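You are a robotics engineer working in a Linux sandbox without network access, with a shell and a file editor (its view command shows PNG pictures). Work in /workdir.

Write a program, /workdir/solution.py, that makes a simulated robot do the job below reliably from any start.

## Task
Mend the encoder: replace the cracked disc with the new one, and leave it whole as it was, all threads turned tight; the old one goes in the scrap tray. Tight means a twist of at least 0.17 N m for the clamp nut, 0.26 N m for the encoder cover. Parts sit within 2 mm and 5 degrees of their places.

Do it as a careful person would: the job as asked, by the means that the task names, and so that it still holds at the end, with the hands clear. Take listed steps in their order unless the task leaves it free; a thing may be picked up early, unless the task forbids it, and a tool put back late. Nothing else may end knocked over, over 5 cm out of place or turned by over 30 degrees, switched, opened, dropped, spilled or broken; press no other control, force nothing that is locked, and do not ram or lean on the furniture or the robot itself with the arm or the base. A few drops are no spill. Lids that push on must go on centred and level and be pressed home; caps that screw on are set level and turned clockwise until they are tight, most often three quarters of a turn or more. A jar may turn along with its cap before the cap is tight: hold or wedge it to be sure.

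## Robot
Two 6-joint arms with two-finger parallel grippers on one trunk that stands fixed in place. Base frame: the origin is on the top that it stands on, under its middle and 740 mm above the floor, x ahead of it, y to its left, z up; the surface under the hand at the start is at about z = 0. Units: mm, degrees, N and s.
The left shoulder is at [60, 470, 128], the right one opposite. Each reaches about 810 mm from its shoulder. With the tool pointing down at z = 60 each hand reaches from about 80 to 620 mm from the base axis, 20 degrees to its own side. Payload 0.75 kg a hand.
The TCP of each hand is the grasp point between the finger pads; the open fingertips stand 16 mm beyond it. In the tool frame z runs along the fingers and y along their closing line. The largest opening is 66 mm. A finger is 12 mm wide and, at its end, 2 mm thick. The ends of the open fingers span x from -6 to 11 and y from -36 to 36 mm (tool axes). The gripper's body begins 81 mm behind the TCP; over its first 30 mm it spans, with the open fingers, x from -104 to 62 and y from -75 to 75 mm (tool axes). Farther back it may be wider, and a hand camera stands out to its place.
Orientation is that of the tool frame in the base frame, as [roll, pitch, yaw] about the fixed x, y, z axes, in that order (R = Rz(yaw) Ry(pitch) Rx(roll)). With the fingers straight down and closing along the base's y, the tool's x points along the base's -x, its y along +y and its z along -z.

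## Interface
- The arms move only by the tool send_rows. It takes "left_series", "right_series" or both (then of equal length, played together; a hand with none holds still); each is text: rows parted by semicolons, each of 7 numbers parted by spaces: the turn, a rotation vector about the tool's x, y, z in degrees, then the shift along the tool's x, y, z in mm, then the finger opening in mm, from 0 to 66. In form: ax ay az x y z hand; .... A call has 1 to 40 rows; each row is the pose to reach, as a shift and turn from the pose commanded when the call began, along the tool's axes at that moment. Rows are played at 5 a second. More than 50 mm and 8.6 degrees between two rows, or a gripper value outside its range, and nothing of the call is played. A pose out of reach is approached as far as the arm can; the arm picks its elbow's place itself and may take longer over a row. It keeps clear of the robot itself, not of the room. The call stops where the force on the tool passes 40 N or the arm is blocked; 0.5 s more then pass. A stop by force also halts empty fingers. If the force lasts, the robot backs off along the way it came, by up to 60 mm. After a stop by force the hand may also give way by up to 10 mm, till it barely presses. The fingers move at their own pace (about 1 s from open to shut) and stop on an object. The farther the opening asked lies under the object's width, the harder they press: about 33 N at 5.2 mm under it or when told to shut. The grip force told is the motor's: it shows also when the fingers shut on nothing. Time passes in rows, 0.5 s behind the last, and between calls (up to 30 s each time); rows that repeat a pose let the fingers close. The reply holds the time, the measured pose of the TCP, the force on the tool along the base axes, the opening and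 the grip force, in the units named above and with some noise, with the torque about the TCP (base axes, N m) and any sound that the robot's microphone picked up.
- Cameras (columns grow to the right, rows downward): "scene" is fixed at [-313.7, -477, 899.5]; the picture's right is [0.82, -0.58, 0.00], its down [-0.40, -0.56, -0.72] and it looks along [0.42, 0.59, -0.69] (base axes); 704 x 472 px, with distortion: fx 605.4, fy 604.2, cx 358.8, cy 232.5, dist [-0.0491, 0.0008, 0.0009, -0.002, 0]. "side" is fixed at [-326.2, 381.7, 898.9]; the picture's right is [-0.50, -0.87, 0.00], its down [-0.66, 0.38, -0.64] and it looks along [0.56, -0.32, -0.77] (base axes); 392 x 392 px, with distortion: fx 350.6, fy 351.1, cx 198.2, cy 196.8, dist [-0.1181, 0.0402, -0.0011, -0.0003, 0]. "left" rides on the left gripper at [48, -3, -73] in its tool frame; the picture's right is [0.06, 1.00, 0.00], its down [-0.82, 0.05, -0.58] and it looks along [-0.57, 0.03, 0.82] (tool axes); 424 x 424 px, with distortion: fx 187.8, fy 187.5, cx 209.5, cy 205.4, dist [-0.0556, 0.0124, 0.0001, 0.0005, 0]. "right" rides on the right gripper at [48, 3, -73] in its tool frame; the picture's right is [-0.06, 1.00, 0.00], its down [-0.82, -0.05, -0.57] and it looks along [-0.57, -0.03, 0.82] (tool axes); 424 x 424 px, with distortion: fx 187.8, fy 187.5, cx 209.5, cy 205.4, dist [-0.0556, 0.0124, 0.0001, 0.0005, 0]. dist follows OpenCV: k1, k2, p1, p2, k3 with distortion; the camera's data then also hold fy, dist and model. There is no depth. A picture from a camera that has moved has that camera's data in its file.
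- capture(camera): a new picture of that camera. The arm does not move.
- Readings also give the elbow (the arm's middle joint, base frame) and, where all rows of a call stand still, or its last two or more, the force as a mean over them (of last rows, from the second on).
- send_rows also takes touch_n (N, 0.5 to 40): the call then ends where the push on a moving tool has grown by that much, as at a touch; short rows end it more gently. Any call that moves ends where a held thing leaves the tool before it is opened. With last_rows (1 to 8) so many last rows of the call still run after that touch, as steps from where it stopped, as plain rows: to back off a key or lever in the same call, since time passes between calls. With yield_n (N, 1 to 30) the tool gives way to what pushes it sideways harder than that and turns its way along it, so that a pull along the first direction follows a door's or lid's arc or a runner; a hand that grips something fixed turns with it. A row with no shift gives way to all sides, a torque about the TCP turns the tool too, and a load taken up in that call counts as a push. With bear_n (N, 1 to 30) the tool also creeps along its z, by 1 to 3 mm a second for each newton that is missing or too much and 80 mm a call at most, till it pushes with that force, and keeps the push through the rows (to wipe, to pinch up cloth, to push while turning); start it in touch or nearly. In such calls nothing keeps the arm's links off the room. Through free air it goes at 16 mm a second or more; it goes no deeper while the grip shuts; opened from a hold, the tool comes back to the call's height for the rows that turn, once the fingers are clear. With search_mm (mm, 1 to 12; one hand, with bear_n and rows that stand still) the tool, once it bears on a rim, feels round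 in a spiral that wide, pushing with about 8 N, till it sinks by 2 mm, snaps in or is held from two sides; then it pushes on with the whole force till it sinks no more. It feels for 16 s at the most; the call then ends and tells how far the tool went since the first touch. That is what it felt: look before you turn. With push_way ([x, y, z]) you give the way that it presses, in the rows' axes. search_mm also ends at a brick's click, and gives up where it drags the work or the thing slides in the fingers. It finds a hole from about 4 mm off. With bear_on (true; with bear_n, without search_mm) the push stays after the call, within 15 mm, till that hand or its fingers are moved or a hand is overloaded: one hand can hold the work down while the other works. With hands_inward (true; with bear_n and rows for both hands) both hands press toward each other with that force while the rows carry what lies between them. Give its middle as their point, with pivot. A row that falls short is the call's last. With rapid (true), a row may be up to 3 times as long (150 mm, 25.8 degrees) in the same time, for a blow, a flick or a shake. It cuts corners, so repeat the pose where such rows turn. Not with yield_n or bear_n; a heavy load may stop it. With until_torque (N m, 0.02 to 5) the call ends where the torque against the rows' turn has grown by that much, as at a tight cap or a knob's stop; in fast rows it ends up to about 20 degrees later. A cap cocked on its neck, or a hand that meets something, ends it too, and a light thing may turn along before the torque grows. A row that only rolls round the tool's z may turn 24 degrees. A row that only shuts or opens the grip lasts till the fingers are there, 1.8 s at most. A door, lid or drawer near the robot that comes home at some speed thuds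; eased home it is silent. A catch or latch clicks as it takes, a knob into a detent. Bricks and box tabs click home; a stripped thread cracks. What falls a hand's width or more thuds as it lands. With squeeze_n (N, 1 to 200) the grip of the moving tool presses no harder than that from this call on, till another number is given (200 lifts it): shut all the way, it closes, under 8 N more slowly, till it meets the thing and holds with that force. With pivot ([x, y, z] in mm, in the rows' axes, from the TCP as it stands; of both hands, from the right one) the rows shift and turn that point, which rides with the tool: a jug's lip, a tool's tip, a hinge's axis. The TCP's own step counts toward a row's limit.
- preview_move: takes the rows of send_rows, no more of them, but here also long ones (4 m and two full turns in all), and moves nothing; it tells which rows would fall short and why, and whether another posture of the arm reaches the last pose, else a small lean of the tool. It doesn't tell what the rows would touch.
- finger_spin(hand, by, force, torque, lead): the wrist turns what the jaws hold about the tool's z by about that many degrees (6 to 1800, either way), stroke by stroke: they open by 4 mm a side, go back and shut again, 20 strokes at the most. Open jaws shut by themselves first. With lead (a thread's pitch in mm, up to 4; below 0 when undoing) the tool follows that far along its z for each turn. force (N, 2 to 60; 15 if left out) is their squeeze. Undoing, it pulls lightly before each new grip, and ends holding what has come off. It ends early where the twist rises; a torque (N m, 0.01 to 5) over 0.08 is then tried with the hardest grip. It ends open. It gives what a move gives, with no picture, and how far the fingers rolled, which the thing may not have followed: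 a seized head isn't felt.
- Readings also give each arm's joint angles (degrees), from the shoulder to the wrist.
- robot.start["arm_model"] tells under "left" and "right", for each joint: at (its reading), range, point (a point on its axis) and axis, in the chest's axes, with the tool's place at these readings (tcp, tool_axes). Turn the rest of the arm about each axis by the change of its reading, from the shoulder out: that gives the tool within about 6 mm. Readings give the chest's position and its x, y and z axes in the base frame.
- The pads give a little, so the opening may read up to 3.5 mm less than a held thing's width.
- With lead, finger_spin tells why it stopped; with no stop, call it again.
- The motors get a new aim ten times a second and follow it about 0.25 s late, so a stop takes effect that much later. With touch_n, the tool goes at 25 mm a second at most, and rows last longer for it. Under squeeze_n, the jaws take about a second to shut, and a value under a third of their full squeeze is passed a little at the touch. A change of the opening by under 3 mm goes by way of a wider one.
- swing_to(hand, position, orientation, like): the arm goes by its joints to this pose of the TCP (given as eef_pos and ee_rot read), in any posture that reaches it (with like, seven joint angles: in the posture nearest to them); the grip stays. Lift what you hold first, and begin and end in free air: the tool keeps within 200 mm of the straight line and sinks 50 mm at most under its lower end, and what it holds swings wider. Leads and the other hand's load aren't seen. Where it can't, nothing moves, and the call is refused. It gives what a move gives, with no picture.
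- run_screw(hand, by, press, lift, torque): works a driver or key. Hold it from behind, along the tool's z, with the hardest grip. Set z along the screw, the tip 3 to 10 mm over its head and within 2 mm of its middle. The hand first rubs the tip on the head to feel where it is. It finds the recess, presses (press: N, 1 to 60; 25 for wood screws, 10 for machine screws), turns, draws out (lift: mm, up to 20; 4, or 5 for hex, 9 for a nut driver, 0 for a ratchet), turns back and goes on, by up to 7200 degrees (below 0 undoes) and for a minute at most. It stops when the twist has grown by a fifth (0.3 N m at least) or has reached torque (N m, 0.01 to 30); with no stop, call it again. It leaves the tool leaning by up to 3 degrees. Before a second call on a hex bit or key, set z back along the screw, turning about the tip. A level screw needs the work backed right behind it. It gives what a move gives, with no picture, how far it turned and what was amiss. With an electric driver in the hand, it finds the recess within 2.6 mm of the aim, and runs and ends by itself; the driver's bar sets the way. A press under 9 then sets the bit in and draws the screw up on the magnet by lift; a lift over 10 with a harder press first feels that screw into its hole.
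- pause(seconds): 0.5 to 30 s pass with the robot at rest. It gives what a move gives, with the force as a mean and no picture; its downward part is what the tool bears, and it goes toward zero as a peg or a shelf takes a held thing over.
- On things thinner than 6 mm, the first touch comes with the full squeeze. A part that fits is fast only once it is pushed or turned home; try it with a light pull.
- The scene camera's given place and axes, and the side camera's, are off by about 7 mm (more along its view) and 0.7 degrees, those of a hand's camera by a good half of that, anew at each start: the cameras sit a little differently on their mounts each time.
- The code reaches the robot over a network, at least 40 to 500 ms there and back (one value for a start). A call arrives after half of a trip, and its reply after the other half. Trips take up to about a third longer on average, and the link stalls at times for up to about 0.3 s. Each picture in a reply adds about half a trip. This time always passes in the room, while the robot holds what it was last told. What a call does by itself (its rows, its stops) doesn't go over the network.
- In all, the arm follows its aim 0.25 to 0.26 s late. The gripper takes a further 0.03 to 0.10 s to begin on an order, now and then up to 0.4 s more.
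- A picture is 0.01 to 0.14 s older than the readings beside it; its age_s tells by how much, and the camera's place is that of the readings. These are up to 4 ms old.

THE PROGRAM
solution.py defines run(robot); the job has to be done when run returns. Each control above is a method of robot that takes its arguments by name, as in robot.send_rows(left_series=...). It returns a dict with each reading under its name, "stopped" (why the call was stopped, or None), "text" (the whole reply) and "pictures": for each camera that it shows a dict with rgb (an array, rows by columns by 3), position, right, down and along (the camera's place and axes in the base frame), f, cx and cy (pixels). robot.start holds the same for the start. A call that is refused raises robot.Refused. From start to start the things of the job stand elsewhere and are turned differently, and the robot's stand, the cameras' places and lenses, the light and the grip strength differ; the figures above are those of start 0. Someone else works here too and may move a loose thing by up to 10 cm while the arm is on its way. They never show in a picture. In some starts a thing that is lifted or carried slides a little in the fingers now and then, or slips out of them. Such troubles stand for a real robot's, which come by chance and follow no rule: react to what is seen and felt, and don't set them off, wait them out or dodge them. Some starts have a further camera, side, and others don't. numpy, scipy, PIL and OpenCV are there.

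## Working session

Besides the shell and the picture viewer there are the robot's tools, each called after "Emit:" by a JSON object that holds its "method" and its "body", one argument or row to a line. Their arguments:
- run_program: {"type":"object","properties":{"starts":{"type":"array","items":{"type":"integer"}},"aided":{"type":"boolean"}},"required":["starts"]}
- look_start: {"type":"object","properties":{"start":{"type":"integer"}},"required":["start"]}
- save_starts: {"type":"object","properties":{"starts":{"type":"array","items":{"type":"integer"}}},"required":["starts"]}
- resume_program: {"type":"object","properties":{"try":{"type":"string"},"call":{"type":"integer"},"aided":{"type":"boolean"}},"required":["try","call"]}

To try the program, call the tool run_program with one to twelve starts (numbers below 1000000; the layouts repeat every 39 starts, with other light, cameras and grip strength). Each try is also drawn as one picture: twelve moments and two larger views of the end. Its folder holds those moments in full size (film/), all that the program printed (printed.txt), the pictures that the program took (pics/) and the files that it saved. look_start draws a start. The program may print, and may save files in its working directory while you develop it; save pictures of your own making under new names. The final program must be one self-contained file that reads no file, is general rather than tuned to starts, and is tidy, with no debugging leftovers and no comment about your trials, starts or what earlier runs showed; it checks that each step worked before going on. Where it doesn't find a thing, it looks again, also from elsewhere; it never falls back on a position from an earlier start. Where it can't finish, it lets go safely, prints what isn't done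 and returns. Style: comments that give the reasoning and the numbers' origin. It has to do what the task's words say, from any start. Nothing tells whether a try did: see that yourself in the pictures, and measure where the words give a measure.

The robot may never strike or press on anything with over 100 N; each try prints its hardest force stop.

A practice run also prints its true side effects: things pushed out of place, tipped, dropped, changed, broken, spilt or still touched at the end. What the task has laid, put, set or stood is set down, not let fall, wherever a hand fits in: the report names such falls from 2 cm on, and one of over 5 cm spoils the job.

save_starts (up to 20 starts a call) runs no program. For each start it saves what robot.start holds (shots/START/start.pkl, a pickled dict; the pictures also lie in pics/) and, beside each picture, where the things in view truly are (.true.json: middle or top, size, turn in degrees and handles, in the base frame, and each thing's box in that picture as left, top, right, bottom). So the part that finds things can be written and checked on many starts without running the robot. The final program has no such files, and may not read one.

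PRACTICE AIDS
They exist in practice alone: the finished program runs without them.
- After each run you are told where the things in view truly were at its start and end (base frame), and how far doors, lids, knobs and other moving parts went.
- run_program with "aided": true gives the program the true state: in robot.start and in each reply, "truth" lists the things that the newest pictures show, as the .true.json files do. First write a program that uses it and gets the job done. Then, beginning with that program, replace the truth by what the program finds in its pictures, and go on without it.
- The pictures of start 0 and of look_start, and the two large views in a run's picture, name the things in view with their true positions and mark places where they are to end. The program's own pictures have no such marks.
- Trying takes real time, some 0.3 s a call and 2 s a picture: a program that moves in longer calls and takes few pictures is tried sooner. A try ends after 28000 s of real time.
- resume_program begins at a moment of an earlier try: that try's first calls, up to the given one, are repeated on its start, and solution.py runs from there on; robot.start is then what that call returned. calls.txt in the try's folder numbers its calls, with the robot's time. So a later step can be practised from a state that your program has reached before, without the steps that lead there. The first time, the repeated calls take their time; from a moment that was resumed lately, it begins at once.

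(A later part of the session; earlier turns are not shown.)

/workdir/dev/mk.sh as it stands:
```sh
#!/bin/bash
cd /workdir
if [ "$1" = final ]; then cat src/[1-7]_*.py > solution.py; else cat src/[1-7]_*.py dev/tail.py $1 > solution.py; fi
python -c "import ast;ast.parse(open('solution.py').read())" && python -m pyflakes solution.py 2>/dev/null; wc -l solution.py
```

```bash
cd /workdir; diff -r src dev/src_062 && echo same; dev/mk.sh final; awk 'length>100' solution.py; cp solution.py dev/solution_063.py; sed -n 1,600p solution.py
```

```text
same
1717 solution.py
"""Replace the cracked code disc of the angle encoder, with the left arm.

The cover and the clamp nut are unscrewed and set aside, the old disc goes into
the scrap tray, the new one onto the shaft, and nut and cover are screwed tight.

The arm's readings are millimetres and degrees off, and the bores forgive about
2 mm. So each step is steered by the hand camera: outlines of known size are
fitted to the edges in its pictures, which gives the pose of the encoder, of a
part on the table, and of a part between the fingers.

Lengths are in mm, angles in degrees, poses are 4 x 4 matrices in the base
frame. A part's own frame has its origin in the middle of its foot, z up.
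"""
from dataclasses import dataclass, replace
from itertools import product

import cv2
import numpy as np
from numpy.linalg import inv, norm
from scipy.optimize import least_squares
from scipy.spatial.transform import Rotation


class Trouble(Exception):
    """A step did not come out as it should."""


class Misjudged(Trouble):
    """A close look shows that a part lies otherwise than it seemed to from afar."""


# ---------------------------------------------------------------- geometry

def pose(place=(0, 0, 0), axes=np.eye(3)):
    result = np.eye(4)
    result[:3, :3], result[:3, 3] = axes, place
    return result


def rotation(vector):
    return Rotation.from_rotvec(vector, degrees=True).as_matrix()


def rotvec(axes):
    return Rotation.from_matrix(axes).as_rotvec(degrees=True)


def shift(x=0.0, y=0.0, z=0.0):
    return pose((x, y, z))


def turn(x=0.0, y=0.0, z=0.0):
    return pose(axes=rotation((x, y, z)))


def apply(frame, points):
    return np.asarray(points, float) @ frame[:3, :3].T + frame[:3, 3]


def unit(vectors):
    return vectors / np.maximum(norm(vectors, axis=-1, keepdims=True), 1e-9)


def heading(vector):
    return np.degrees(np.arctan2(vector[1], vector[0]))


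def tilt(frame):
    """The angle between a frame's z and that of the frame it is given in."""
    return np.degrees(np.arccos(np.clip(frame[2, 2], -1, 1)))


def untwisted(frame, like):
    """A round part's frame, spun about its own z to lie closest to `like`."""
    between = frame[:3, :3].T @ like[:3, :3]
    return frame @ turn(z=heading([between[0, 0] + between[1, 1],
                                   between[1, 0] - between[0, 1]]))


def read_pose(reply, hand):
    axes = Rotation.from_euler("xyz", reply[hand + "_ee_rot"], degrees=True)
    return pose(reply[hand + "_eef_pos"], axes.as_matrix())


def as_series(steps, opening):
    """Poses relative to the start of a call, as the text that the arm takes."""
    return ";".join(" ".join(f"{value:.3f}" for value in
                             (*rotvec(step[:3, :3]), *step[:3, 3], opening))
                    for step in steps)


# ------------------------------------------------------------------ shapes

# An edge is looked for in one of two layers of a picture: its brightness, or
# red less blue, in which the orange cover and the brass nut stand out.
LIGHT, WARM = 0, 1


@dataclass(frozen=True)
class Shape:
    """A thing's edges, and the cylinders of it that hide what lies behind.

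    Each edge ends with its layer and a sign: +1 where the layer is higher on
    the inner side, -1 where it is lower, 0 where that depends on the light.
    """
    solids: tuple = ()  # radius, foot, top
    rings: tuple = ()   # radius, height, ...
    walls: tuple = ()   # radius, foot, top, ...: a cylinder's two sides as seen
    lines: tuple = ()   # one end, other end, outward direction, ...
    plain: bool = False  # whether to leave out colour edges with the thing itself behind them

    def carrying(self, other, height):
        """This shape with a round one standing on its axis."""
        return Shape(
            self.solids + tuple((r, a + height, b + height) for r, a, b in other.solids),
            self.rings + tuple((r, z + height, *rest) for r, z, *rest in other.rings),
            self.walls + tuple((r, a + height, b + height, *rest)
                               for r, a, b, *rest in other.walls),
            self.lines)

    def lowest(self, frame):
        """The height of its lowest point at this pose."""
        return frame[2, 3] + min(z * frame[2, 2] - radius * norm(frame[2, :2])
                                 for radius, *ends in self.solids for z in ends)

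    def hides(self, points, eye, margin):
        """Which lines of sight pass through the solids, grown by `margin`."""
        sight = eye - points
        rise = np.where(abs(sight[:, 2]) < 1e-6, 1e-6, sight[:, 2])
        nearest = -(points[:, :2] * sight[:, :2]).sum(1) / ((sight[:, :2] ** 2).sum(1) + 1e-9)
        hidden = np.zeros(len(points), bool)
        for radius, foot, top in self.solids:
            ends = (np.array([[foot - margin], [top + margin]]) - points[:, 2]) / rise
            first, last = np.clip(np.sort(ends, 0), 0, 1)
            at = points + np.clip(nearest, first, last)[:, None] * sight
            hidden |= (last > first) & (norm(at[:, :2], axis=1) < radius + margin)
        return hidden

    def outline(self, eye, gap):
        """Points `gap` apart on the edges that `eye` sees.

        Columns: place (3), along the edge (3), outward (3), layer, sign.
        """
        rows = []

        def add(points, along, outward, *kind):
            rows.append(np.hstack([points] + [np.broadcast_to(v, (len(points), np.shape(v)[-1]))
                                              for v in (along, outward, kind)]))

        def add_line(a, b, outward, *kind):
            a, b = np.array(a, float), np.array(b, float)
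            seen_length = norm(np.cross(b - a, unit(eye - a)))
            add(np.linspace(a, b, int(seen_length / gap) + 3)[1:-1], unit(b - a), outward, *kind)

        for radius, z, *kind in self.rings:
            angles = np.linspace(0, 2 * np.pi, max(16, int(2 * np.pi * radius / gap)), False)
            outward = np.c_[np.cos(angles), np.sin(angles), 0 * angles]
            add(radius * outward + (0, 0, z), np.cross((0, 0, 1), outward), outward, *kind)
        for radius, foot, top, *kind in self.walls:
            if norm(eye[:2]) > 1.1 * radius:
                spread = np.degrees(np.arccos(radius / norm(eye[:2])))
                for angle in heading(eye) - spread, heading(eye) + spread:
                    outward = rotation((0, 0, angle))[:, 0]
                    add_line(radius * outward + (0, 0, foot), radius * outward + (0, 0, top),
                             outward, *kind)
        for line in self.lines:
            add_line(*line)
        edges = np.vstack(rows)
        if self.plain:
            beyond = edges[:, :3] + edges[:, 6:9] + 100 * unit(edges[:, :3] - eye)
            edges = edges[(edges[:, 9] != WARM) | ~self.hides(beyond, eye, -0.2)]
        return edges[~self.hides(edges[:, :3], eye, -0.2)]


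def rectangle(x, y, z, layer, corner=0):
    """The sides of a level rectangle that reaches to +-x and +-y, less its rounded corners."""
    return tuple((*apply(turn(z=side), [(a, corner - b, z), (a, b - corner, z), (1, 0, 0)]),
                  layer, 1) for side, a, b in ((0, x, y), (90, y, x), (180, x, y), (270, y, x)))


# The sizes below are measured on the things themselves, from pictures taken
# all round them; the cover's 79 mm and the disc's 60 mm set the scale.
PLATE = 62.2  # half the side of the encoder's base plate
HOUSING = Shape(  # plate, black body with its lip, bright flange
    solids=((48.9, 5.7, 44.7), (49.9, 40, 44.7), (42.8, 44.7, 53.5)),
    rings=((48.9, 5.7, LIGHT, -1), (49.9, 44.7, LIGHT, -1),
           (42.8, 44.7, LIGHT, 1), (42.8, 53.5, LIGHT, 1)),
    walls=((48.9, 5.7, 40, LIGHT, -1),),
    lines=rectangle(PLATE, PLATE, 5.7, LIGHT))
TRAY = Shape(lines=rectangle(65, 55, 23, WARM, corner=10))  # its rim
BOARD = Shape(solids=((35, 53.5, 63), (4, 63, 100)))  # cover's thread with the board, shaft
ARM_FOOT = Shape(solids=((104, 0, 10),))  # an eight-sided plate
COVER_SHAPE = Shape(  # skirt and knob
    solids=((39.5, 0, 25.8), (23.7, 25.8, 56)),
    rings=((39.5, 0.3, WARM, 1), (39.5, 25.8, WARM, 1), (23.7, 56, WARM, 1)),
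    walls=((39.5, 0, 25.8, WARM, 1), (23.7, 25.8, 56, WARM, 1)))
NUT_SHAPE = Shape(  # knurled head on a narrow collar, and both ends of the bore
    solids=((7, 0, 8.2), (12, 8.2, 19)),
    rings=((12, 19, WARM, 1), (12, 8.2, WARM, 1), (4.55, 19, LIGHT, -1),
           (7, 0, WARM, 1), (4.55, 0, LIGHT, -1)),
    walls=((12, 8.2, 19, WARM, 1), (7, 0, 8.2, WARM, 1)))
NEW_DISC_SHAPE = Shape(  # white rim, both ends of the dark slits, hub and bore
    solids=((30, 0, 3), (10.5, 3, 16)),
    rings=((30, 3, LIGHT, 1), (28.8, 3, LIGHT, -1), (22.4, 3, LIGHT, 1),
           (10.5, 16, LIGHT, 0), (4.5, 16, LIGHT, -1)))
OLD_DISC_SHAPE = Shape(  # the same, but brown round its grey hub
    solids=NEW_DISC_SHAPE.solids,
    rings=((30, 3, WARM, 0), (22.4, 3, WARM, 1), (10.5, 3, WARM, -1),
           (10.5, 16, LIGHT, 0), (4.5, 16, LIGHT, -1)))

# A finger's outline as its camera sees it, in tool axes, with y counted from
# the pad: up the front ridge, the two corners of the tip, up the back edge.
FINGER = np.array([(12.65, 12.0, -8.1), (8.0, 2.0, 15.6), (8.0, 0.1, 15.6),
                   (-1.7, 0.0, 15.1), (-18.2, 4.5, -28.9)])
TIP = 15.5  # how far the tips stand beyond the TCP
PAD_MIDDLE = 3.0  # the tips' middle lies this far off the roll axis, along x


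def finger_corners(opening):
    return [(FINGER + (0, opening / 2, 0)) * (1, side, 1) for side in (1, -1)]


def finger_shape(opening):
    lines = []
    for corners in finger_corners(opening):
        inward = (0, -np.sign(corners[0, 1]), 0)
        lines += [(corners[0], corners[1], (1, 0, 0), LIGHT, -1),
                  (corners[2], corners[3], inward, LIGHT, -1),
                  (corners[3], corners[4], inward, LIGHT, -1)]
    return Shape(lines=tuple(lines))


@dataclass(frozen=True)
class Part:
    name: str
    shape: Shape
    width: float        # across the place where it is gripped
    grip: float         # the TCP's height over its foot when it is gripped
    waist: float        # the height over its foot at which the pads then press
    seat: float         # its foot's height over the table when it is home
    entry: float        # its foot's height where it first meets shaft or thread
    loose: float        # its foot's height when it has slid on as far as it goes
    pitch: float = 0.0
    tight: float = 0.0  # N m, from the task
    warm: bool = True   # orange, brass or brown, as against white
    rests: tuple = ()   # the tilts at which it can lie when it has toppled

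    @property
    def threaded(self):
        return self.pitch > 0

    @property
    def radius(self):
        return max(radius for radius, _, _ in self.shape.solids)

    @property
    def height(self):
        return max(top for _, _, top in self.shape.solids)

    @property
    def opening(self):
        """Leaves 8 mm of air a side, and keeps the tips within a disc's rim."""
        return min(self.width + 16, 66)

    def middle(self, frame):
        return apply(frame, (0, 0, self.height / 2))

    def resting_poses(self, place, table):
        """The ways in which it can lie on the table with its middle at this place."""
        poses = []
        for angle in (0, *self.rests):
            # Bearings so close that its edges lie within 3 mm of one of them.
            count = max(1, int(self.radius * np.sin(np.radians(angle))))
            for bearing in np.arange(count) * 360 / count:
                frame = shift(*place) @ turn(z=bearing) @ turn(y=angle) @ shift(z=-self.height / 2)
                poses.append(shift(z=table - self.shape.lowest(frame)) @ frame)
        return poses


# The grips leave the tips 7 mm over the cover's shoulder, 3 mm over the nut's
# foot and 3 mm over a disc's face, so that they drag on nothing.
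# Toppled, a part lies on its wide cylinder, on the edges of both, or on its head.
COVER = Part("cover", COVER_SHAPE, 47.4, 48.5, 44.5, 54, 62, 58.7,
             pitch=1.5, tight=0.26, rests=(90, 117.6, 180))
NUT = Part("clamp nut", NUT_SHAPE, 24, 18.5, 13.6, 84, 98, 91.7,
           pitch=1.25, tight=0.17, rests=(58.6, 90, 180))
OLD_DISC = Part("old disc", OLD_DISC_SHAPE, 21, 21.5, 11, 68, 98, 68)
NEW_DISC = Part("new disc", NEW_DISC_SHAPE, 21, 21.5, 11, 68, 98, 68, warm=False)
CLOSED_ENCODER = HOUSING.carrying(COVER_SHAPE, COVER.seat)


# ------------------------------------------------------ poses from pictures

class View:
    """A picture with its camera. `pose` is the camera's, and may be bettered."""

    def __init__(self, picture):
        rgb = np.asarray(picture["rgb"], np.float32)
        # The exposure differs, so the bulk of the picture is brought to one level.
        self.rgb = rgb * (150 / max(float(np.percentile(rgb.mean(2), 65)), 30))
        self.layers = [cv2.GaussianBlur(layer, (0, 0), 0.6) for layer in
                       (self.rgb.mean(2), self.rgb[..., 0] - self.rgb[..., 2])]
        self.focal = np.array([picture["f"], picture.get("fy", picture["f"])])
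        self.centre = np.array([picture["cx"], picture["cy"]])
        self.dist = picture.get("dist", (0, 0, 0, 0, 0))
        axes = np.array([picture["right"], picture["down"], picture["along"]]).T
        self.pose = pose(picture["position"], Rotation.from_matrix(axes).as_matrix())
        self.open = np.zeros(rgb.shape[:2], np.float32)  # 1 where the room shows
        self.open[3:-3, 3:-3] = 1

    def project(self, points):
        local = (points - self.pose[:3, 3]) @ self.pose[:3, :3]
        # Far outside the picture the lens formula folds back, hence the clip.
        x, y = (np.clip(local[..., k] / np.maximum(local[..., 2], 1e-3), -2, 2) for k in (0, 1))
        k1, k2, p1, p2, k3 = self.dist
        r2 = x * x + y * y
        scale = 1 + r2 * (k1 + r2 * (k2 + r2 * k3))
        return np.stack([x * scale + 2 * p1 * x * y + p2 * (r2 + 2 * x * x),
                         y * scale + p1 * (r2 + 2 * y * y) + 2 * p2 * x * y],
                        -1) * self.focal + self.centre

    def pixel_size(self, frame):
        return norm(frame[:3, 3] - self.pose[:3, 3]) / self.focal[0]

    def mask(self, shape, frame):
        """Blank out what a round thing hides."""
        circle = rotation(np.outer(np.arange(0, 360, 15), (0, 0, 1)))[:, :, 0]
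        for radius, foot, top in shape.solids:
            ends = np.vstack([(radius + 2) * circle + (0, 0, z) for z in (foot, top)])
            pixels = np.int32(self.project(apply(frame, ends)))
            cv2.fillConvexPoly(self.open, cv2.convexHull(pixels), 0)

    def mask_fingers(self, tool, opening):
        """Blank out a wedge from each fingertip to the picture's border."""
        for corners in finger_corners(opening):
            wedge = self.project(apply(tool, corners))
            wedge[0] += 20 * (wedge[0] - wedge[1])
            wedge[4] += 20 * (wedge[4] - wedge[3])
            wedge = [np.round(wedge).astype(np.int32)]
            cv2.fillPoly(self.open, wedge, 0)
            cv2.polylines(self.open, wedge, True, 0, 6)


def sample(image, pixels):
    """The image at an array of pixels, which OpenCV takes in rows of limited length."""
    count = pixels.size // 2
    rows = np.resize(np.float32(pixels), (count // 256 + 1, 256, 2))
    values = cv2.remap(image, rows, None, cv2.INTER_LINEAR, borderMode=cv2.BORDER_REPLICATE)
    return values.reshape(-1, *image.shape[2:])[:count].reshape(pixels.shape[:-1] + image.shape[2:])


def sample_layers(view, edges, pixels):
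    """Each edge point's own layer at its pixels (points x ... x 2)."""
    values = np.zeros(pixels.shape[:-1])
    for number, layer in enumerate(view.layers):
        own = edges[:, 9] == number
        if own.any():
            values[own] = sample(layer, pixels[own])
    return values


def signed(fall, edges):
    return np.where(edges[:, 10:] == 0, abs(fall), fall * edges[:, 10:])


def seen_edges(view, shape, frame, covered_by, gap):
    """The outline in sight, `gap` pixels apart, with its pixels and normals."""
    eye = view.pose[:3, 3]
    edges = shape.outline(apply(inv(frame), eye), gap * view.pixel_size(frame))
    for other, at in covered_by:
        edges = edges[~other.hides(apply(inv(at) @ frame, edges[:, :3]), apply(inv(at), eye), 1.5)]
    pixels, along, outward = (view.project(apply(frame, edges[:, :3] + nudge))
                              for nudge in (0, 0.1 * edges[:, 3:6], 0.1 * edges[:, 6:9]))
    normals = unit(along - pixels)[:, ::-1] * (1, -1)
    normals[((outward - pixels) * normals).sum(1) < 0] *= -1
    return edges, pixels, normals


def scan(view, shape, frame, span, axes, covered_by):
    """Shift the shape over a grid of +-span along axes, to where most edges show."""
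    edges, _, normals = seen_edges(view, shape, frame, covered_by, 5)
    if len(edges) < 8:
        return frame
    # Steps of 1.3 pixels cannot jump an edge; a shift along z shows less.
    steps = 1.3 * view.pixel_size(frame) * np.array([1, 1, 2.5])
    lines = [step * np.arange(-(far // step), far // step + 1) for far, step in zip(span, steps)]
    shifts = np.stack(np.meshgrid(*lines), -1).reshape(-1, 3) @ axes.T
    pixels = view.project(apply(frame, edges[:, :3])[:, None] + shifts)
    across = 1.5 * normals[:, None]
    fall = np.maximum(signed(sample_layers(view, edges, pixels - across)
                             - sample_layers(view, edges, pixels + across), edges), 0)
    # Each point's say levels off, so a few hard edges don't outvote the rest.
    score = (fall / (fall + 25) * sample(view.open, pixels)).sum(0)
    return shift(*shifts[score.argmax()]) @ frame


def nearest_edges(view, edges, pixels, normals, reach):
    """How far along its normal each point finds an edge, and how strong a one."""
    offsets = np.arange(-reach - 1.5, reach + 1.6, 0.5)
    # Averaging along the edge blurs the disc's slits into one dark band.
    beside = np.array([-1.5, -0.5, 0.5, 1.5])[:, None] * (normals[:, ::-1] * (1, -1))[:, None]
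    lines = pixels[:, None] + offsets[:, None] * normals[:, None]
    profile = sample_layers(view, edges, lines[:, :, None] + beside[:, None]).mean(2)
    fall = signed(profile[:, :-4] - profile[:, 4:], edges)
    before, here, after, offsets = fall[:, :-2], fall[:, 1:-1], fall[:, 2:], offsets[3:-3]
    strength = np.where((here >= before) & (here > after), np.maximum(here, 0), 0)
    best = np.arange(len(edges)), (strength ** 0.5 * (1 - 0.4 * (offsets / reach) ** 2)).argmax(1)
    # The top of the parabola through three samples gives fractions of a pixel.
    fine = 0.25 * (before - after) / np.minimum(before - 2 * here + after, -1e-6)
    return offsets[best[1]] + np.clip(fine[best], -0.25, 0.25), strength[best]


def refine(view, shape, frame, expected, doubt, axes, covered_by):
    """Pull the outline onto the picture's edges, held to the expected pose.

    Returns the pose, and the share of the outline that then lies on an edge.
    """
    hold = np.array(doubt, float) ** -2
    for reach in 4, 3, 2, 2, 1.5:
        edges, pixels, normals = seen_edges(view, shape, frame, covered_by, 2.4)
        shown = sample(view.open, pixels) > 0.5 if len(edges) else np.zeros(0, bool)
        if shown.sum() < 20:
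            return frame, 0.0
        edges, pixels, normals = edges[shown], pixels[shown], normals[shown]
        offsets, strength = nearest_edges(view, edges, pixels, normals, reach)
        found = pixels + offsets[:, None] * normals
        for step in range(4):
            points = apply(frame, edges[:, :3])
            pixels = view.project(points)
            miss = ((found - pixels) * normals).sum(1)
            by_shift = np.stack([((view.project(points + 0.1 * axis) - pixels) * normals).sum(1)
                                 for axis in axes.T], 1) / 0.1
            by_turn = np.radians(np.cross((points - frame[:3, 3]) @ axes, by_shift))
            slope = np.c_[by_shift, by_turn]
            # Faint edges may be grain, and far ones some other thing's.
            tolerance = max(0.4, 0.3 * reach * 0.8 ** step)
            weight = 2 * np.clip((strength - 5) / 25, 0, 1) / (1 + (miss / tolerance) ** 2) ** 2
            astray = np.r_[(expected[:3, 3] - frame[:3, 3]) @ axes,
                           rotvec(expected[:3, :3] @ frame[:3, :3].T) @ axes]
            change = np.linalg.solve(slope.T @ (slope * weight[:, None]) + np.diag(hold),
                                     slope.T @ (weight * miss) + hold * astray)
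            frame = pose(frame[:3, 3] + axes @ change[:3],
                         rotation(axes @ change[3:]) @ frame[:3, :3])
    return frame, float(np.mean((abs(miss) < 0.8) & (strength > 8)))


def locate(view, shape, guesses, span, doubt, axes=np.eye(3), covered_by=()):
    """The best fit from any of the guesses, the first being the expected pose.

    `span` is how far to search and `doubt` how unsure that pose is (three
    shifts, three turns), both along `axes`. Returns the pose and its match.
    """
    return max((refine(view, shape, scan(view, shape, guess, span, axes, covered_by),
                       guesses[0], doubt, axes, covered_by) for guess in guesses),
               key=lambda fit: fit[1])


def is_red(r, g, b):
    """The tray. Orange, brass and brown have more green than blue."""
    return (r > 1.7 * g + 10) & (g - b < 0.15 * (r - b))


def is_blue(r, g, b):
    return b > 1.35 * r + 15


def looks_warm(view, part, frame):
    """Whether rings on the part are coloured. Glare may bleach the nut's face, but not its bore."""
    radii, z = (part.width * np.array([0.1, 0.35]), part.waist) if part.threaded else ([17], 3)
    pixels = view.project(np.array([apply(frame @ turn(z=angle), (radius, 0, z))
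                                    for radius in radii for angle in range(0, 360, 10)]))
    light, warm = (sample(layer, pixels) for layer in view.layers)
    warm[is_red(*sample(view.rgb, pixels).T)] = 0
    return np.percentile(warm / (light + 10), 85) > 0.42


# ----------------------------------------------------- the table from above

CELL = 2.0  # of a map that covers the left arm's reach
GRID = np.stack(np.meshgrid(np.arange(-120, 500, CELL), np.arange(-260, 540, CELL)), -1)
LEAFLET_WIDTH = 420  # an A3 sheet, which leans back by half its height


def from_above(view, image, height):
    """The image laid onto the map at this height, and where that is seen."""
    pixels = view.project(np.dstack([GRID, np.full(GRID.shape[:2], height)]))
    return sample(image, pixels), sample(view.open, pixels) > 0.99


def edge_field(view, layer, height):
    """On the map, the way in which a layer rises; about 1 long at any edge."""
    flat, seen = from_above(view, view.layers[layer], height)
    slope = np.dstack([cv2.Sobel(flat, -1, 1, 0), cv2.Sobel(flat, -1, 0, 1)]) / 8
    return slope * seen[..., None] / (norm(slope, axis=2, keepdims=True) + 6), seen


def offsets_within(radius):
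    """The offsets (mm) of the cells of a filter that reaches this far."""
    line = CELL * np.arange(-(radius // CELL), radius // CELL + 1)
    return np.stack(np.meshgrid(line, line), -1)


def correlate(image, kernel):
    return cv2.filter2D(np.float32(image), -1, np.float32(kernel), borderType=cv2.BORDER_CONSTANT)


def peaks(score, count):
    """The best places on a map, 30 mm or more apart, as (score, place)."""
    score, found = score.copy(), []
    for _ in range(count):
        best = np.unravel_index(score.argmax(), score.shape)
        found.append((score[best], GRID[best]))
        score[norm(GRID - GRID[best], axis=2) < 30] = -np.inf
    return found


def ring_votes(view, shape, table):
    """For each cell, how well the shape's rings show if it stands there."""
    votes = 0
    for radius, z, layer, sign in shape.rings:
        if sign and z > 0:  # a ring on its very foot is hidden from above
            field, _ = edge_field(view, layer, table + z)
            offsets = offsets_within(radius + 4)
            ring = np.exp(-((norm(offsets, axis=2) - radius) / CELL) ** 2)
            kernel = -sign * unit(offsets) * (ring / ring.sum())[..., None]
            votes += sum(correlate(field[..., k], kernel[..., k]) for k in (0, 1))
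    return votes / sum(z > 0 for _, z, *_ in shape.rings)


def find_leaflet(views, table):
    """The middle of the leaflet's foot, x away from the robot; None if unseen.

    Its foot is the one long edge on the table with white on the far side.
    """
    fields, seen = zip(*(edge_field(view, LIGHT, table) for view in views))
    field = sum(fields) / np.maximum(sum(seen), 1)[..., None]
    offsets, lines = offsets_within(LEAFLET_WIDTH / 2), []
    for angle in np.arange(-40, 41, 1.5):
        axes = rotation((0, 0, angle))[:2, :2]
        line = np.exp(-(offsets @ axes[:, 0] / 4) ** 2)
        score, place = peaks(correlate(field @ axes[:, 0], line / line.sum())
                             * (GRID[..., 0] > 100), 1)[0]
        lines.append((score, shift(*place, table) @ turn(z=angle)))
    score, foot = max(lines, key=lambda line: line[0])
    return foot if score > 0.12 else None


def find_colour(views, test, height, radius):
    """The middle of the round patch that passes a colour test, or None."""
    total = count = 0
    for view in views:
        rgb, seen = from_above(view, view.rgb, height)
        total, count = total + seen * np.where(test(*rgb.transpose(2, 0, 1)), 1, -1), count + seen
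    # The colour counts for within the radius and against around it, so that the
    # rim decides when the middle is hidden. Hidden cells have no say.
    distance = norm(offsets_within(1.6 * radius), axis=2) / radius
    inner = np.clip(4 * (1 - distance), 0, 1)
    outer = np.clip(4 * (distance - 1), 0, 1) * (distance < 1.6)
    vote = total / np.maximum(count, 1)
    filled = correlate(np.maximum(vote, 0), inner / inner.sum())
    scores = np.where(filled > 0.15, correlate(vote, inner - 0.5 * outer), -np.inf)
    score, place = peaks(scores, 1)[0]
    return place if np.isfinite(score) else None


def bare_table(views, table):
    """The cells that some view shows as plain grey, with no edge on them."""
    bare = np.zeros(GRID.shape[:2], bool)
    for view in views:
        rgb, seen = from_above(view, cv2.GaussianBlur(view.rgb, (0, 0), 1), table)
        light = rgb.mean(2) + 1
        slope = np.hypot(cv2.Sobel(light, -1, 1, 0), cv2.Sobel(light, -1, 0, 1)) / 8
        plain = seen & (slope < 0.025 * light)
        tint = rgb / light[..., None]
        # The light colours the grey: take it from the palest plain cells.
        paleness = norm(tint - 1, axis=2)
        grey = plain & (paleness <= np.percentile(paleness[plain], 30))
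        bare |= (plain & (norm(tint - np.median(tint[grey], 0), axis=2) < 0.1)
                 & (light > 0.55 * np.median(light[grey])))
    return bare


# --------------------------------------------------------------------- arm

JOINTS = [0, 1, 3, 4, 5, 6]  # the third of the seven readings is no joint
# Friction lets each joint rest this far behind its command, as measured with
# small moves to and fro: up to 4 mm at the tool, each way.
PLAY = np.array([0.3, 0.52, 0.48, 0.12, 0.17, 0.3])
TRAVEL_HEIGHT = 170  # the open hand and the smaller parts pass 35 mm over the closed encoder
TRAVEL_REACH = 500   # farther out, the tool can't point down at that height
MAST_ROOM = 155      # the hand swings 110 mm wide; the mast, at the origin, takes 28
FLIP = turn(x=180)   # from a part's axes to those of a tool that points down on it


def off_mast(place, room=MAST_ROOM):
    """A place on the table's plane, pushed out from the mast if it lies too near."""
    return place * max(1, room / norm(place))


class Arm:
```

```bash
cd /workdir; sed -n 583,1260p solution.py | head -c 29000
```

```text
# --------------------------------------------------------------------- arm

JOINTS = [0, 1, 3, 4, 5, 6]  # the third of the seven readings is no joint
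# Friction lets each joint rest this far behind its command, as measured with
# small moves to and fro: up to 4 mm at the tool, each way.
PLAY = np.array([0.3, 0.52, 0.48, 0.12, 0.17, 0.3])
TRAVEL_HEIGHT = 170  # the open hand and the smaller parts pass 35 mm over the closed encoder
TRAVEL_REACH = 500   # farther out, the tool can't point down at that height
MAST_ROOM = 155      # the hand swings 110 mm wide; the mast, at the origin, takes 28
FLIP = turn(x=180)   # from a part's axes to those of a tool that points down on it


def off_mast(place, room=MAST_ROOM):
    """A place on the table's plane, pushed out from the mast if it lies too near."""
    return place * max(1, room / norm(place))


class Arm:
    """The left arm, moved to true poses in spite of friction and wrong readings."""

    def __init__(self, robot):
        self.robot = robot
        start, model = robot.start, robot.start["arm_model"]["left"]
        chest = pose(start["chest position"], np.array(start["chest axes"]).T)
        self.pivots = apply(chest, model["point"])[JOINTS]
        self.axes = unit(np.array(model["axis"])[JOINTS] @ chest[:3, :3].T)
        self.limits = np.array(model["range"])[JOINTS]
        self.base = self.pivots[0, :2]
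        self.first_joints = np.array(model["at"])[JOINTS]
        self.first_pose = read_pose(start, "left")
        self.joints = self.first_joints.copy()  # as read
        self.offsets = np.zeros(6)              # true less read
        self.slack = np.zeros(6)                # commanded less read
        self.told_mount = inv(self.first_pose) @ View(start["pictures"]["left"]).pose
        self.mount = self.told_mount            # the camera in tool axes
        self.opening = 66.0                     # as commanded
        self.width = start["left_gripper_width"]
        self.push = 0.0                         # N, upward on the tool
        self.holding = None

    def forward(self, joints):
        """The tool's pose, and its change (mm, degrees) per degree of each joint."""
        chain, axes, pivots = np.eye(4), [], []
        for axis, pivot, turned in zip(self.axes, self.pivots,
                                       rotation(self.axes * (joints - self.first_joints)[:, None])):
            axes.append(chain[:3, :3] @ axis)
            pivots.append(apply(chain, pivot))
            chain = chain @ pose(pivot - turned @ pivot, turned)
        tool = chain @ self.first_pose
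        return tool, np.c_[np.radians(np.cross(axes, tool[:3, 3] - pivots)), axes].T

    def inverse(self, goal, joints):
        """Newton's steps from these joints to the goal; None if it isn't reached."""
        for _ in range(40):
            tool, slope = self.forward(joints)
            miss = np.r_[goal[:3, 3] - tool[:3, 3], rotvec(goal[:3, :3] @ tool[:3, :3].T)]
            if abs(miss).max() < 0.01:
                return joints
            step = np.linalg.lstsq(slope, miss, rcond=1e-4)[0]
            joints = joints + step / max(1, abs(step).max() / 20)
        return None

    def solve(self, goal):
        """The readings at which the tool truly is at the goal, or None."""
        bearing = heading(goal[:2, 3] - self.base)
        roll = (heading(goal[:2, 0]) - bearing) % 360 - 180
        # Start from the usual posture: elbow up, tool down.
        joints = self.inverse(goal, np.array([-bearing, 0, 100, 0, 80, roll]))
        if joints is None:
            return None
        joints = joints - self.offsets
        inside = (joints > self.limits[:, 0] + 2) & (joints < self.limits[:, 1] - 2)
        return joints if inside.all() else None

    @property
    def tool(self):
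        return self.forward(self.joints + self.offsets)[0]

    @property
    def roll_now(self):
        return self.joints[5] + self.offsets[5]

    def facing(self, frame, roll):
        """The upright frame, spun so that a tool over it has its wrist at `roll`."""
        return untwisted(frame, turn(z=heading(frame[:2, 3] - self.base) + 180 + roll))

    def note(self, reading, near, asked=0.0):
        """Take in a pose reading; what was asked for and not done is slack.

        The pose is read more finely than the joints, which only tell the posture.
        """
        joints = self.inverse(reading, near)
        if joints is None:
            raise Trouble("the arm's reading fits no posture")
        self.slack = np.clip(self.slack + asked - (joints - self.joints), -PLAY, PLAY)
        self.joints = joints

    def send(self, series, asked=0.0, **stops):
        reply = self.robot.send_rows(left_series=series, **stops)
        self.note(read_pose(reply, "left"), np.array(reply["left_joint angles"])[JOINTS], asked)
        self.width, self.push = reply["left_gripper_width"], reply["left_contact_force"][2]
        # The pads give by up to 3.5 mm; anything less is no longer the part.
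        if self.holding and self.width < self.holding.width - 5:
            part, self.holding = self.holding, None
            raise Trouble(f"the {part.name} slipped out of the fingers")
        return reply

    def path(self, start, end, shares):
        """Joints at these shares of a way that arcs round the arm's base, clear of the mast."""
        ends = [self.forward(joints + self.offsets)[0][:3, 3] for joints in (start, end)]
        polar = np.array([(norm(p[:2] - self.base), heading(p[:2] - self.base), p[2],
                           min(norm(p[:2]), MAST_ROOM)) for p in ends])
        path = []
        for share in shares:
            rough = start + share * (end - start) + self.offsets
            radius, bearing, z, room = polar[0] + share * (polar[1] - polar[0])
            place = off_mast(self.base + radius * rotation((0, 0, bearing))[:2, 0], room)
            exact = self.inverse(pose((*place, z), self.forward(rough)[0][:3, :3]), rough)
            path.append((rough if exact is None else exact) - self.offsets)
        return path

    def go(self, goal, pace=30, **stops):
        """One move, of up to `pace` mm a row. Returns why it stopped, if it did."""
        end = self.solve(goal)
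        if end is None:
            raise Trouble("the arm can't reach there")
        between = inv(self.tool) @ goal
        # Easing in and out makes the fastest row 1.5 times the mean one.
        count = min(38, 1 + int(1.5 * max(norm(between[:3, 3]) / pace,
                                          abs(end - self.joints)[[0, 3, 4, 5]].sum() / 7)))
        shares = np.arange(1, count + 1) / count
        if not stops:
            shares = shares ** 2 * (3 - 2 * shares)
        # Each joint's command leads by its play, on the side it moves to. The
        # lead builds up over the first tenth of a degree, so noise doesn't flip it.
        start = self.joints + self.slack
        last, slack, commands = self.joints, self.slack, []
        for joints in self.path(self.joints, end, shares):
            last, slack = joints, np.clip(slack + 8 * (joints - last), -PLAY, PLAY)
            commands.append(joints + slack)
        back = inv(self.forward(start)[0])
        steps = [back @ self.forward(command)[0] for command in commands]
        # Two rows of rest let the arm catch up before the reading.
        return self.send(as_series(steps + 2 * steps[-1:], self.opening),
                         commands[-1] - start, **stops)["stopped"]

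    def move(self, goal, within=6.0):
        """Move through free air, and again until the tool is within so many mm.

        The joints stick and slip, so each try ends about 1 mm off, at random.
        """
        for _ in range(10):
            miss = inv(goal) @ self.tool
            if (norm(miss[:2, 3]) < within and abs(miss[2, 3]) < within + 0.7
                    and tilt(miss) < 1.2 and abs(heading(miss[:, 0])) < 5):
                break
            stopped = self.go(goal)
            # In free air, friction shows as an upward push of 5 N at most.
            if stopped or self.push > 15 or norm(goal[:3, 3] - self.tool[:3, 3]) > 25:
                raise Trouble(f"the arm was held up: {stopped or 'something is in its way'}")

    def lower(self, goal, beyond=0.0):
        """Creep to the goal and so far below it; True if a touch ended the way there."""
        touch = 8
        for _ in range(8):
            before = self.tool[2, 3]
            if not self.go(shift(z=-beyond) @ goal, pace=4, touch_n=touch):
                return False
            # Friction alone can pass for a touch. Then the next try gets on; far out,
            # where friction shows as up to 10 N, it may need a higher mark for that.
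            stalled = before - self.tool[2, 3] < 1
            if stalled and (touch > 8 or self.tool[2, 3] - goal[2, 3] < 5):
                break
            touch = 14 if stalled else 8
        return True

    def feel_down(self):
        """Bear on with 8 N, circling by up to 3 mm, till the held part sinks no more."""
        self.send(as_series(2 * [np.eye(4)], self.opening), bear_n=8, search_mm=3)
        self.slack = np.zeros(6)

    def overhead(self, tool):
        """The nearest pose at the height for travel where the wrist can roll freely."""
        place = tool[:2, 3]
        for _ in range(3):
            out = off_mast(place) - self.base
            place = self.base + out * min(1, TRAVEL_REACH / norm(out))
        # The cover hangs lowest, and may slide by 20 mm more before it is lost.
        height = TRAVEL_HEIGHT + 20 * (self.holding is COVER)
        return pose((*place, max(tool[2, 3], height)), tool[:3, :3])

    def travel(self, goal):
        """Go up, across and down; a short way needs no detour."""
        end = self.solve(goal)
        if end is None:
            raise Trouble("the arm can't reach there")
        if norm(goal[:2, 3] - self.tool[:2, 3]) > 25 or abs(end[5] - self.joints[5]) > 25:
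            self.move(self.overhead(self.tool))
            if abs(end[5] - self.joints[5]) > 60:
                self.roll(end[5] - self.joints[5])
            self.move(self.overhead(goal))
        self.move(goal)

    def reaches(self, above, goal):
        """Whether the arm gets from overhead to both poses, clear of the robot itself."""
        # The goal may yet turn out to lie some mm lower, or nearer to the arm's foot.
        nearer = shift(*8 * unit(self.base - goal[:2, 3]), -4) @ goal
        stations = [self.solve(tool) for tool in
                    (self.overhead(self.tool), self.overhead(above), above, goal, nearer)]
        if any(joints is None for joints in stations):
            return False
        path = stations[:1] + self.path(*stations[:2], (0.25, 0.5, 0.75, 1)) + stations[2:]
        back = inv(self.forward(self.joints + self.slack)[0])
        series = as_series([back @ self.forward(joints)[0] for joints in path], self.opening)
        try:
            return "fall short" not in self.robot.preview_move(left_series=series)["text"]
        except self.robot.Refused:
            return False

    def roll(self, angle, rise=0.0, rest=0, **stops):
        """Turn the wrist alone; above 0 is anticlockwise as seen from above.

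        Rows of rest at the end make the reading of the torque a mean.
        """
        count = int(np.ceil(abs(angle) / 20))
        shares = np.minimum(np.arange(1, count + rest + 1) / count, 1)
        series = ";".join(f"0 0 {-angle * share:.3f} 0 0 {-rise * share:.3f} {self.opening}"
                          for share in shares)
        asked = np.linalg.lstsq(self.forward(self.joints)[1], [0, 0, rise, 0, 0, 0], rcond=1e-4)[0]
        return self.send(series, asked + (0, 0, 0, 0, 0, angle), **stops)

    def open(self, opening):
        self.holding, self.opening = None, opening
        self.send(as_series(2 * [np.eye(4)], opening))

    def close_on(self, part):
        """Shut with the full grip, and check that what is held is as wide as the part."""
        self.opening = 0.0
        for _ in range(2):  # the gripper now and then starts late
            self.send(as_series(3 * [np.eye(4)], 0))
            if self.width < part.width + 1.5:
                break
        if not -4 < self.width - part.width < 2.5:
            raise Trouble(f"the fingers missed the {part.name}")
        self.holding = part

    def look(self):
        """A picture of the hand camera, with the joints at which it was taken."""
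        view = View(self.robot.capture(camera="left")["pictures"]["left"])
        self.note(view.pose @ inv(self.told_mount), self.joints)
        view.joints = self.joints
        view.pose = self.tool @ self.mount
        view.mask_fingers(self.tool, self.width)
        return view

    def find_mount(self):
        """Find how the camera sits on the hand, from the fingers in its pictures.

        It is told to about 4 mm and 0.4 degrees, and far worse along its view. With
        wide and with narrow jaws, the fingers stand against different backgrounds.
        """
        fits, axes = [], self.told_mount[:3, :3]
        guesses = [shift(*far * axes[:, 2]) for far in (0, -20, 20)]
        for opening in 40, 66:
            self.open(opening)
            view = View(self.robot.capture(camera="left")["pictures"]["left"])
            view.pose = self.told_mount
            fits.append(locate(view, finger_shape(self.width), guesses, (11, 11, 10),
                               (4, 4, 9, 0.4, 0.4, 0.4), axes))
        good = [tool for tool, match in fits if match > 0.75]
        if good:
            mean = pose(np.mean([tool[:3, 3] for tool in good], 0),
                        rotation(np.mean([rotvec(tool[:3, :3]) for tool in good], 0)))
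            self.mount = inv(mean) @ self.told_mount
        return bool(good)

    def calibrate(self, sightings):
        """Fit the joints' offsets to views of the encoder; returns its pose.

        A sighting is the joints as read and the encoder's pose in the camera.
        The encoder stands level, on the table, and the same for every view.
        """
        def stand(values):
            return shift(*values[6:9]) @ turn(z=values[9])

        def misses(values):
            result = []
            for joints, seen in sightings:
                camera = self.forward(joints + values[:6])[0] @ self.mount
                miss = inv(stand(values)) @ camera @ seen
                # A fit is good to about 1/300 of its distance and 0.3 degrees.
                result += [apply(miss, (0, 0, 60)) - (0, 0, 60), rotvec(miss[:3, :3])]
                result[-2:] = result[-2] * 300 / norm(seen[:3, 3]), result[-1] / 0.3
            # The tool is read 2 to 6 degrees wrong, mostly at the light wrist joints.
            return np.concatenate(result + [values[:6] / (1, 1, 1, 2, 2, 4), values[8:9] / 3])

        joints, seen = sightings[-1]
        first = self.forward(joints + self.offsets)[0] @ self.mount @ seen
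        values = least_squares(misses, np.r_[self.offsets, first[:3, 3], heading(first[:, 0])],
                               loss="soft_l1").x
        self.offsets = values[:6]
        return stand(values)


def park_right_arm(robot):
    """Move the right hand to its own side, if it hangs over the left one's work."""
    for _ in range(3):
        reply = robot.pause(seconds=0.5)
        tool = read_pose(reply, "right")
        if tool[1, 3] < -250:
            return
        # Stretched across, it can only rise as it draws in toward its shoulder.
        places = np.linspace(tool[:3, 3], (230, -380, 300), 25)[1:]
        steps = [inv(tool) @ pose(place, tool[:3, :3]) for place in places]
        robot.send_rows(right_series=as_series(steps, np.clip(reply["right_gripper_width"], 0, 66)))
    raise Trouble("the right arm doesn't get out of the way")


# ------------------------------------------------------------------- scene

# Places (radius, bearing) round the arm's base from which the hand camera sees
# all the table that the arm reaches; the fingertips pass over the leaflet.
LOOKOUTS = (180, -45), (180, -100), (320, -80), (440, -72)
LOOKOUT_HEIGHT = 295
HOVER = 45  # over a grip, the fingertips then clear the part by 20 mm or more
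GOOD_MATCH = 0.5  # true fits have 0.7 or more of their outline on edges, false ones 0.3
FAIR_MATCH = 0.38  # enough where the place is known, or a nearer look will decide
SURE_MATCH = 0.85  # no other pose need be tried


def hand_points(opening):
    """Points on the fingers, the rail, the motor and the camera, in tool axes."""
    fingers = [(x, side * (opening / 2 + bulge), z) for side in (-1, 1)
               for z, bulge, *edges in ((15.5, 2, -2, 8), (0, 10, -8, 11), (-20, 17, -15, 15),
                                        (-40, 25, -22, 19), (-60, 32, -28, 23)) for x in edges]
    rail = [(x, y, -81) for x in (-30, 30) for y in range(-75, 76, 25)]
    motor = [(x, y, z) for x in (-104, -80, -55) for y in (-25, 0, 25) for z in (-81, -135)]
    camera = [(x, y, -58) for x in (40, 62) for y in (-22, 0, 22)]
    return np.array(fingers + rail + motor + camera, float)


def nominal_hold(part):
    """A part's pose in tool axes. What is to be turned lies on the wrist's axis."""
    return shift(0 if part.threaded else PAD_MIDDLE, 0, part.grip) @ FLIP


def swung(part, hold, angle):
    """The hold, with the part swung round the line between the pads."""
    waist = pose(apply(hold, (0, 0, part.waist)))
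    return waist @ turn(y=angle) @ inv(waist) @ hold


def swing_of(hold):
    return np.degrees(np.arctan2(-hold[0, 2], -hold[2, 2]))


class Scene:
    """Where things are, and the looking that keeps this true."""

    def __init__(self, arm):
        self.arm = arm
        self.stand = None    # the encoder as the arm was calibrated on it
        self.encoder = None  # the encoder as last seen from close by
        self.leaflet = self.tray = self.carrier = self.bare = None
        self.fitted = {part: part.seat for part in (OLD_DISC, NUT, COVER)}  # heights
        self.lying = {}      # the poses of loose parts
        self.gripped = None  # the held part's pose in tool axes when the fingers shut,
        self.in_hand = None  # and as last seen

    @property
    def table(self):
        return self.stand[2, 3]

    def over(self, place, height, roll=0):
        return self.arm.facing(shift(*place, height), roll) @ FLIP

    def lookouts(self, roll=0):
        return [self.over(self.arm.base + radius * rotation((0, 0, bearing))[:2, 0],
                          LOOKOUT_HEIGHT, roll) for radius, bearing in LOOKOUTS]

    def look_from(self, tool):
        self.arm.travel(tool)
        return self.arm.look()

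    def survey(self):
        """Find the encoder, calibrate the arm on it, and map the table."""
        arm, views, sightings = self.arm, [], []

        def sight(tool):
            view = self.look_from(tool)
            views.append(view)
            _, place = peaks(ring_votes(view, CLOSED_ENCODER, 0), 1)[0]
            # The plate is square, so a quarter turn of guesses covers all.
            guesses = [shift(*place) @ turn(z=angle) for angle in (0, -36, -18, 18, 36)]
            frame, match = locate(view, CLOSED_ENCODER, guesses, (10, 10, 20),
                                  (30, 30, 30, 5, 5, 30))
            if match > 0.6:
                sightings.append((view.joints, inv(view.pose) @ frame))

        for roll in 0, 40, -40:
            if not sightings:
                for tool in self.lookouts(roll):
                    sight(tool)
        if not sightings:
            raise Trouble("the encoder is not to be seen")
        # Close views from three sides tell the wrist's offsets apart.
        place = arm.calibrate(sightings)[:2, 3]
        for roll in 90, -30, -150:
            sight(self.over(place, TRAVEL_HEIGHT, roll))
        self.stand = self.encoder = arm.calibrate(sightings)
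        for view in views:
            view.pose = arm.forward(view.joints + arm.offsets)[0] @ arm.mount
        views = views[:-3]
        self.leaflet = find_leaflet(views, self.table)
        self.tray = find_colour(views, is_red, self.table + 14, 62)
        self.carrier = find_colour(views, is_blue, self.table + 6, 38)
        self.bare = bare_table(views, self.table)
        frame, match = max((self.spot(view, NEW_DISC) for view in views), key=lambda fit: fit[1])
        if match > FAIR_MATCH:
            self.lying[NEW_DISC] = frame

    def in_front(self, but=None):
        """The round things that may hide others, with their poses."""
        things = [(part.shape, self.encoder @ shift(z=z))
                  for part, z in self.fitted.items() if part is not but]
        if self.arm.holding not in (None, but, *self.fitted):
            things.append((self.arm.holding.shape, self.arm.tool @ self.in_hand))
        return things

    def see_encoder(self, view):
        expected = pose(self.encoder[:3, 3], self.stand[:3, :3])
        hiding = self.in_front() + [(BOARD, self.encoder)]
        frame, match = locate(view, HOUSING, [expected], (6, 6, 6), (3, 3, 3, 0.4, 0.4, 1),
                              covered_by=hiding)
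        if match < FAIR_MATCH:
            raise Trouble("the encoder doesn't show clearly")
        # Parts that sit on the axis show 0.5 mm beyond it, as seen from the camera.
        self.encoder = shift(*-0.5 * self.arm.tool[:3, 0]) @ frame

    def measure_height(self, view, part, least=GOOD_MATCH):
        """Measure how high a part sits on the encoder's axis; False if it doesn't show."""
        self.see_encoder(view)
        frame, match = locate(view, part.shape, [self.encoder @ shift(z=self.fitted[part])],
                              (1.5, 1.5, 8), (0.4, 0.4, 5, 0.5, 0.5, 0.01))
        if match > least:
            self.fitted[part] = (inv(self.encoder) @ frame)[2, 3]
        return match > least

    def see_fitted(self, view, part):
        """A fitted part's pose. If glare hides it, the housing and its last height tell."""
        self.measure_height(view, part, FAIR_MATCH)
        return self.encoder @ shift(z=self.fitted[part])

    def see_held(self, view):
        """Measure the held part's pose, for it may have slid; False if it doesn't show."""
        part, tool = self.arm.holding, self.arm.tool
        # The pads centre it and square it across their closing line, tool y. It can
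        # only slide toward their tips, and swing round the place where they press.
        changes = [(slide, swing) for slide in np.arange(0, part.height - part.grip + TIP, 9)
                   for swing in (0, -8, 8, -16, 16, -24, 24, -32, 32)[:5 if slide else 9]]
        if abs(swing_of(self.gripped)) > 30:  # too little of its outline shows to tell them apart
            del changes[1:]
        fits = []
        for slide, swing in changes:
            guess = tool @ shift(z=slide) @ swung(part, self.gripped, swing)
            frame, match = locate(view, part.shape, [guess], (5, 2, 7),
                                  (3, 1, 3, 1, 3 if swing else 1, 0.01), tool[:3, :3])
            # A round part looks much alike either way, so a change must fit clearly better.
            fits.append((match - 0.08 * bool(swing) - abs(swing) / 400 - slide / 200, frame))
        match, frame = max(fits, key=lambda fit: fit[0])
        if match > FAIR_MATCH:
            self.in_hand = inv(tool) @ frame
        return match > FAIR_MATCH

    def held_loosely(self):
        """Whether the part has slid too far for the fingers to press it home."""
        slid = apply(self.in_hand - self.gripped, (0, 0, self.arm.holding.waist))
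        return norm(slid) > 6 or abs(swing_of(self.in_hand)) > 22

    def resting_poses(self, part, place):
        """How a part may lie near a place."""
        if part is COVER and norm(place - self.encoder[:2, 3]) < 50:
            # Fallen on the encoder, it leans on the nut, or sits cocked on its thread.
            return [self.encoder @ turn(z=bearing) @ shift(out, 0, z) @ turn(y=lean)
                    for out, z, lean in ((6, 75, 28), (1.5, 60.5, 7))
                    for bearing in range(0, 360, 20)]
        return part.resting_poses(place, self.table)

    def fit_lying(self, view, part, frame, span):
        """Fit a loose part within `span` of this pose; returns the pose and its match."""
        on_side = 45 < tilt(frame) < 135
        on_top = part is COVER and part.shape.lowest(frame) > self.table + 40
        guesses, doubt = [frame], (5, 5, 0.01) if on_top else (1, 1, 12 if on_side else 0.01)
        if not part.threaded:  # a disc may lean on something by 15 degrees
            doubt = 8, 8, 0.01
            guesses += [shift(*frame[:2, 3], self.table + 6) @ turn(z=angle) @ turn(x=11)
                        @ turn(z=-angle) for angle in range(0, 360, 60)]
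        hiding = self.in_front() + [(HOUSING, self.encoder), (ARM_FOOT, shift(*self.arm.base))]
        frame, match = locate(view, replace(part.shape, plain=part.threaded), guesses,
                              (span, span, 8), (span + 4, span + 4, 4, *doubt), covered_by=hiding)
        taken = [(at[:2, 3], other.radius) for other, at in self.lying.items() if other is not part]
        taken.append((self.encoder[:2, 3], 0 if on_top else 64))
        middle = part.middle(frame)
        if (any(norm(middle[:2] - place) < radius for place, radius in taken)
                or sample(view.open, view.project(middle)) < 0.5  # a sliver fits anything
                or looks_warm(view, part, frame) != part.warm):
            return frame, 0.0
        # Of so many poses on its side, one may fit fairly well by chance.
        return frame, match - 0.1 * on_side

    def best_fit(self, view, part, known, places, span):
        """The best fit of a part, in its known pose or lying anyhow near these places."""
        fits = [(None, 0.0)]
        if known is not None:
            frame, match = self.fit_lying(view, part, known, 6)
            if match > SURE_MATCH:
                return frame, match
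            # From above, only its bore tells which end of the nut is up: a change
            # of mind needs a clearly better fit.
            fits.append((frame, match + 0.06 * (match > GOOD_MATCH)))
        fits += [self.fit_lying(view, part, frame, span)
                 for place in places for frame in self.resting_poses(part, place)]
        return max(fits, key=lambda fit: fit[1])

    def see_lying(self, view, part):
        known = self.lying[part]
        frame, match = self.best_fit(view, part, known, [part.middle(known)[:2]], 6)
        if match < GOOD_MATCH:
            raise Trouble(f"the {part.name} is no longer where it was")
        self.lying[part] = frame
        if tilt(inv(known) @ frame) > 25:
            raise Misjudged(f"the {part.name} doesn't lie as it seemed to")
        return frame

    def spot(self, view, part, known=None):
        """The best fit of a part anywhere on the table in this view."""
        votes = ring_votes(view, part.shape, self.table)
        votes[self.off_table()] = -1
        for other, frame in self.lying.items():
            if other is not part:
                votes[norm(GRID - frame[:2, 3], axis=2) < other.radius] = -1
        places = [place for vote, place in peaks(votes, 3) if vote > 0.1]
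        places += [self.encoder[:2, 3]] * (part is COVER)
        # The rings of a toppled part vote for a place up to 2/3 of its radius off.
        return self.best_fit(view, part, known, places, 0.65 * part.radius if part.rests else 6)

    def lose(self, part):
        """Give a part up for missing from the encoder; the search for it begins there."""
        self.lying[part] = self.encoder @ shift(z=self.fitted.pop(part))

    def back_on_axis(self, view, part):
        """Whether a part that slipped over the encoder has slid back onto it."""
        self.fitted[part] = part.loose
        if not self.measure_height(view, part):
            del self.fitted[part]
        return part in self.fitted

    def find(self, part):
        """Look for a loose part where it last was, and then all over the table."""
        def leads():
            if part in self.lying:
                yield self.lying.pop(part)
            for tool in self.lookouts(0) + self.lookouts(50) + self.lookouts(-50):
                frame, match = self.spot(self.look_from(tool), part)
                if match > FAIR_MATCH:
                    yield frame

        for lead in leads():
            # From up here the nut is 20 pixels wide; at the second look a fair fit has to do.
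            for roll, least in (0, GOOD_MATCH), (40, FAIR_MATCH):
                view = self.look_from(self.arm.overhead(self.over(lead[:2, 3], 0, roll)))
                if norm(lead[:2, 3] - self.encoder[:2, 3]) < 50 and self.back_on_axis(view, part):
                    return
                frame, match = self.spot(view, part, lead)
                if match > least:
                    self.lying[part] = frame
                    return
              
```

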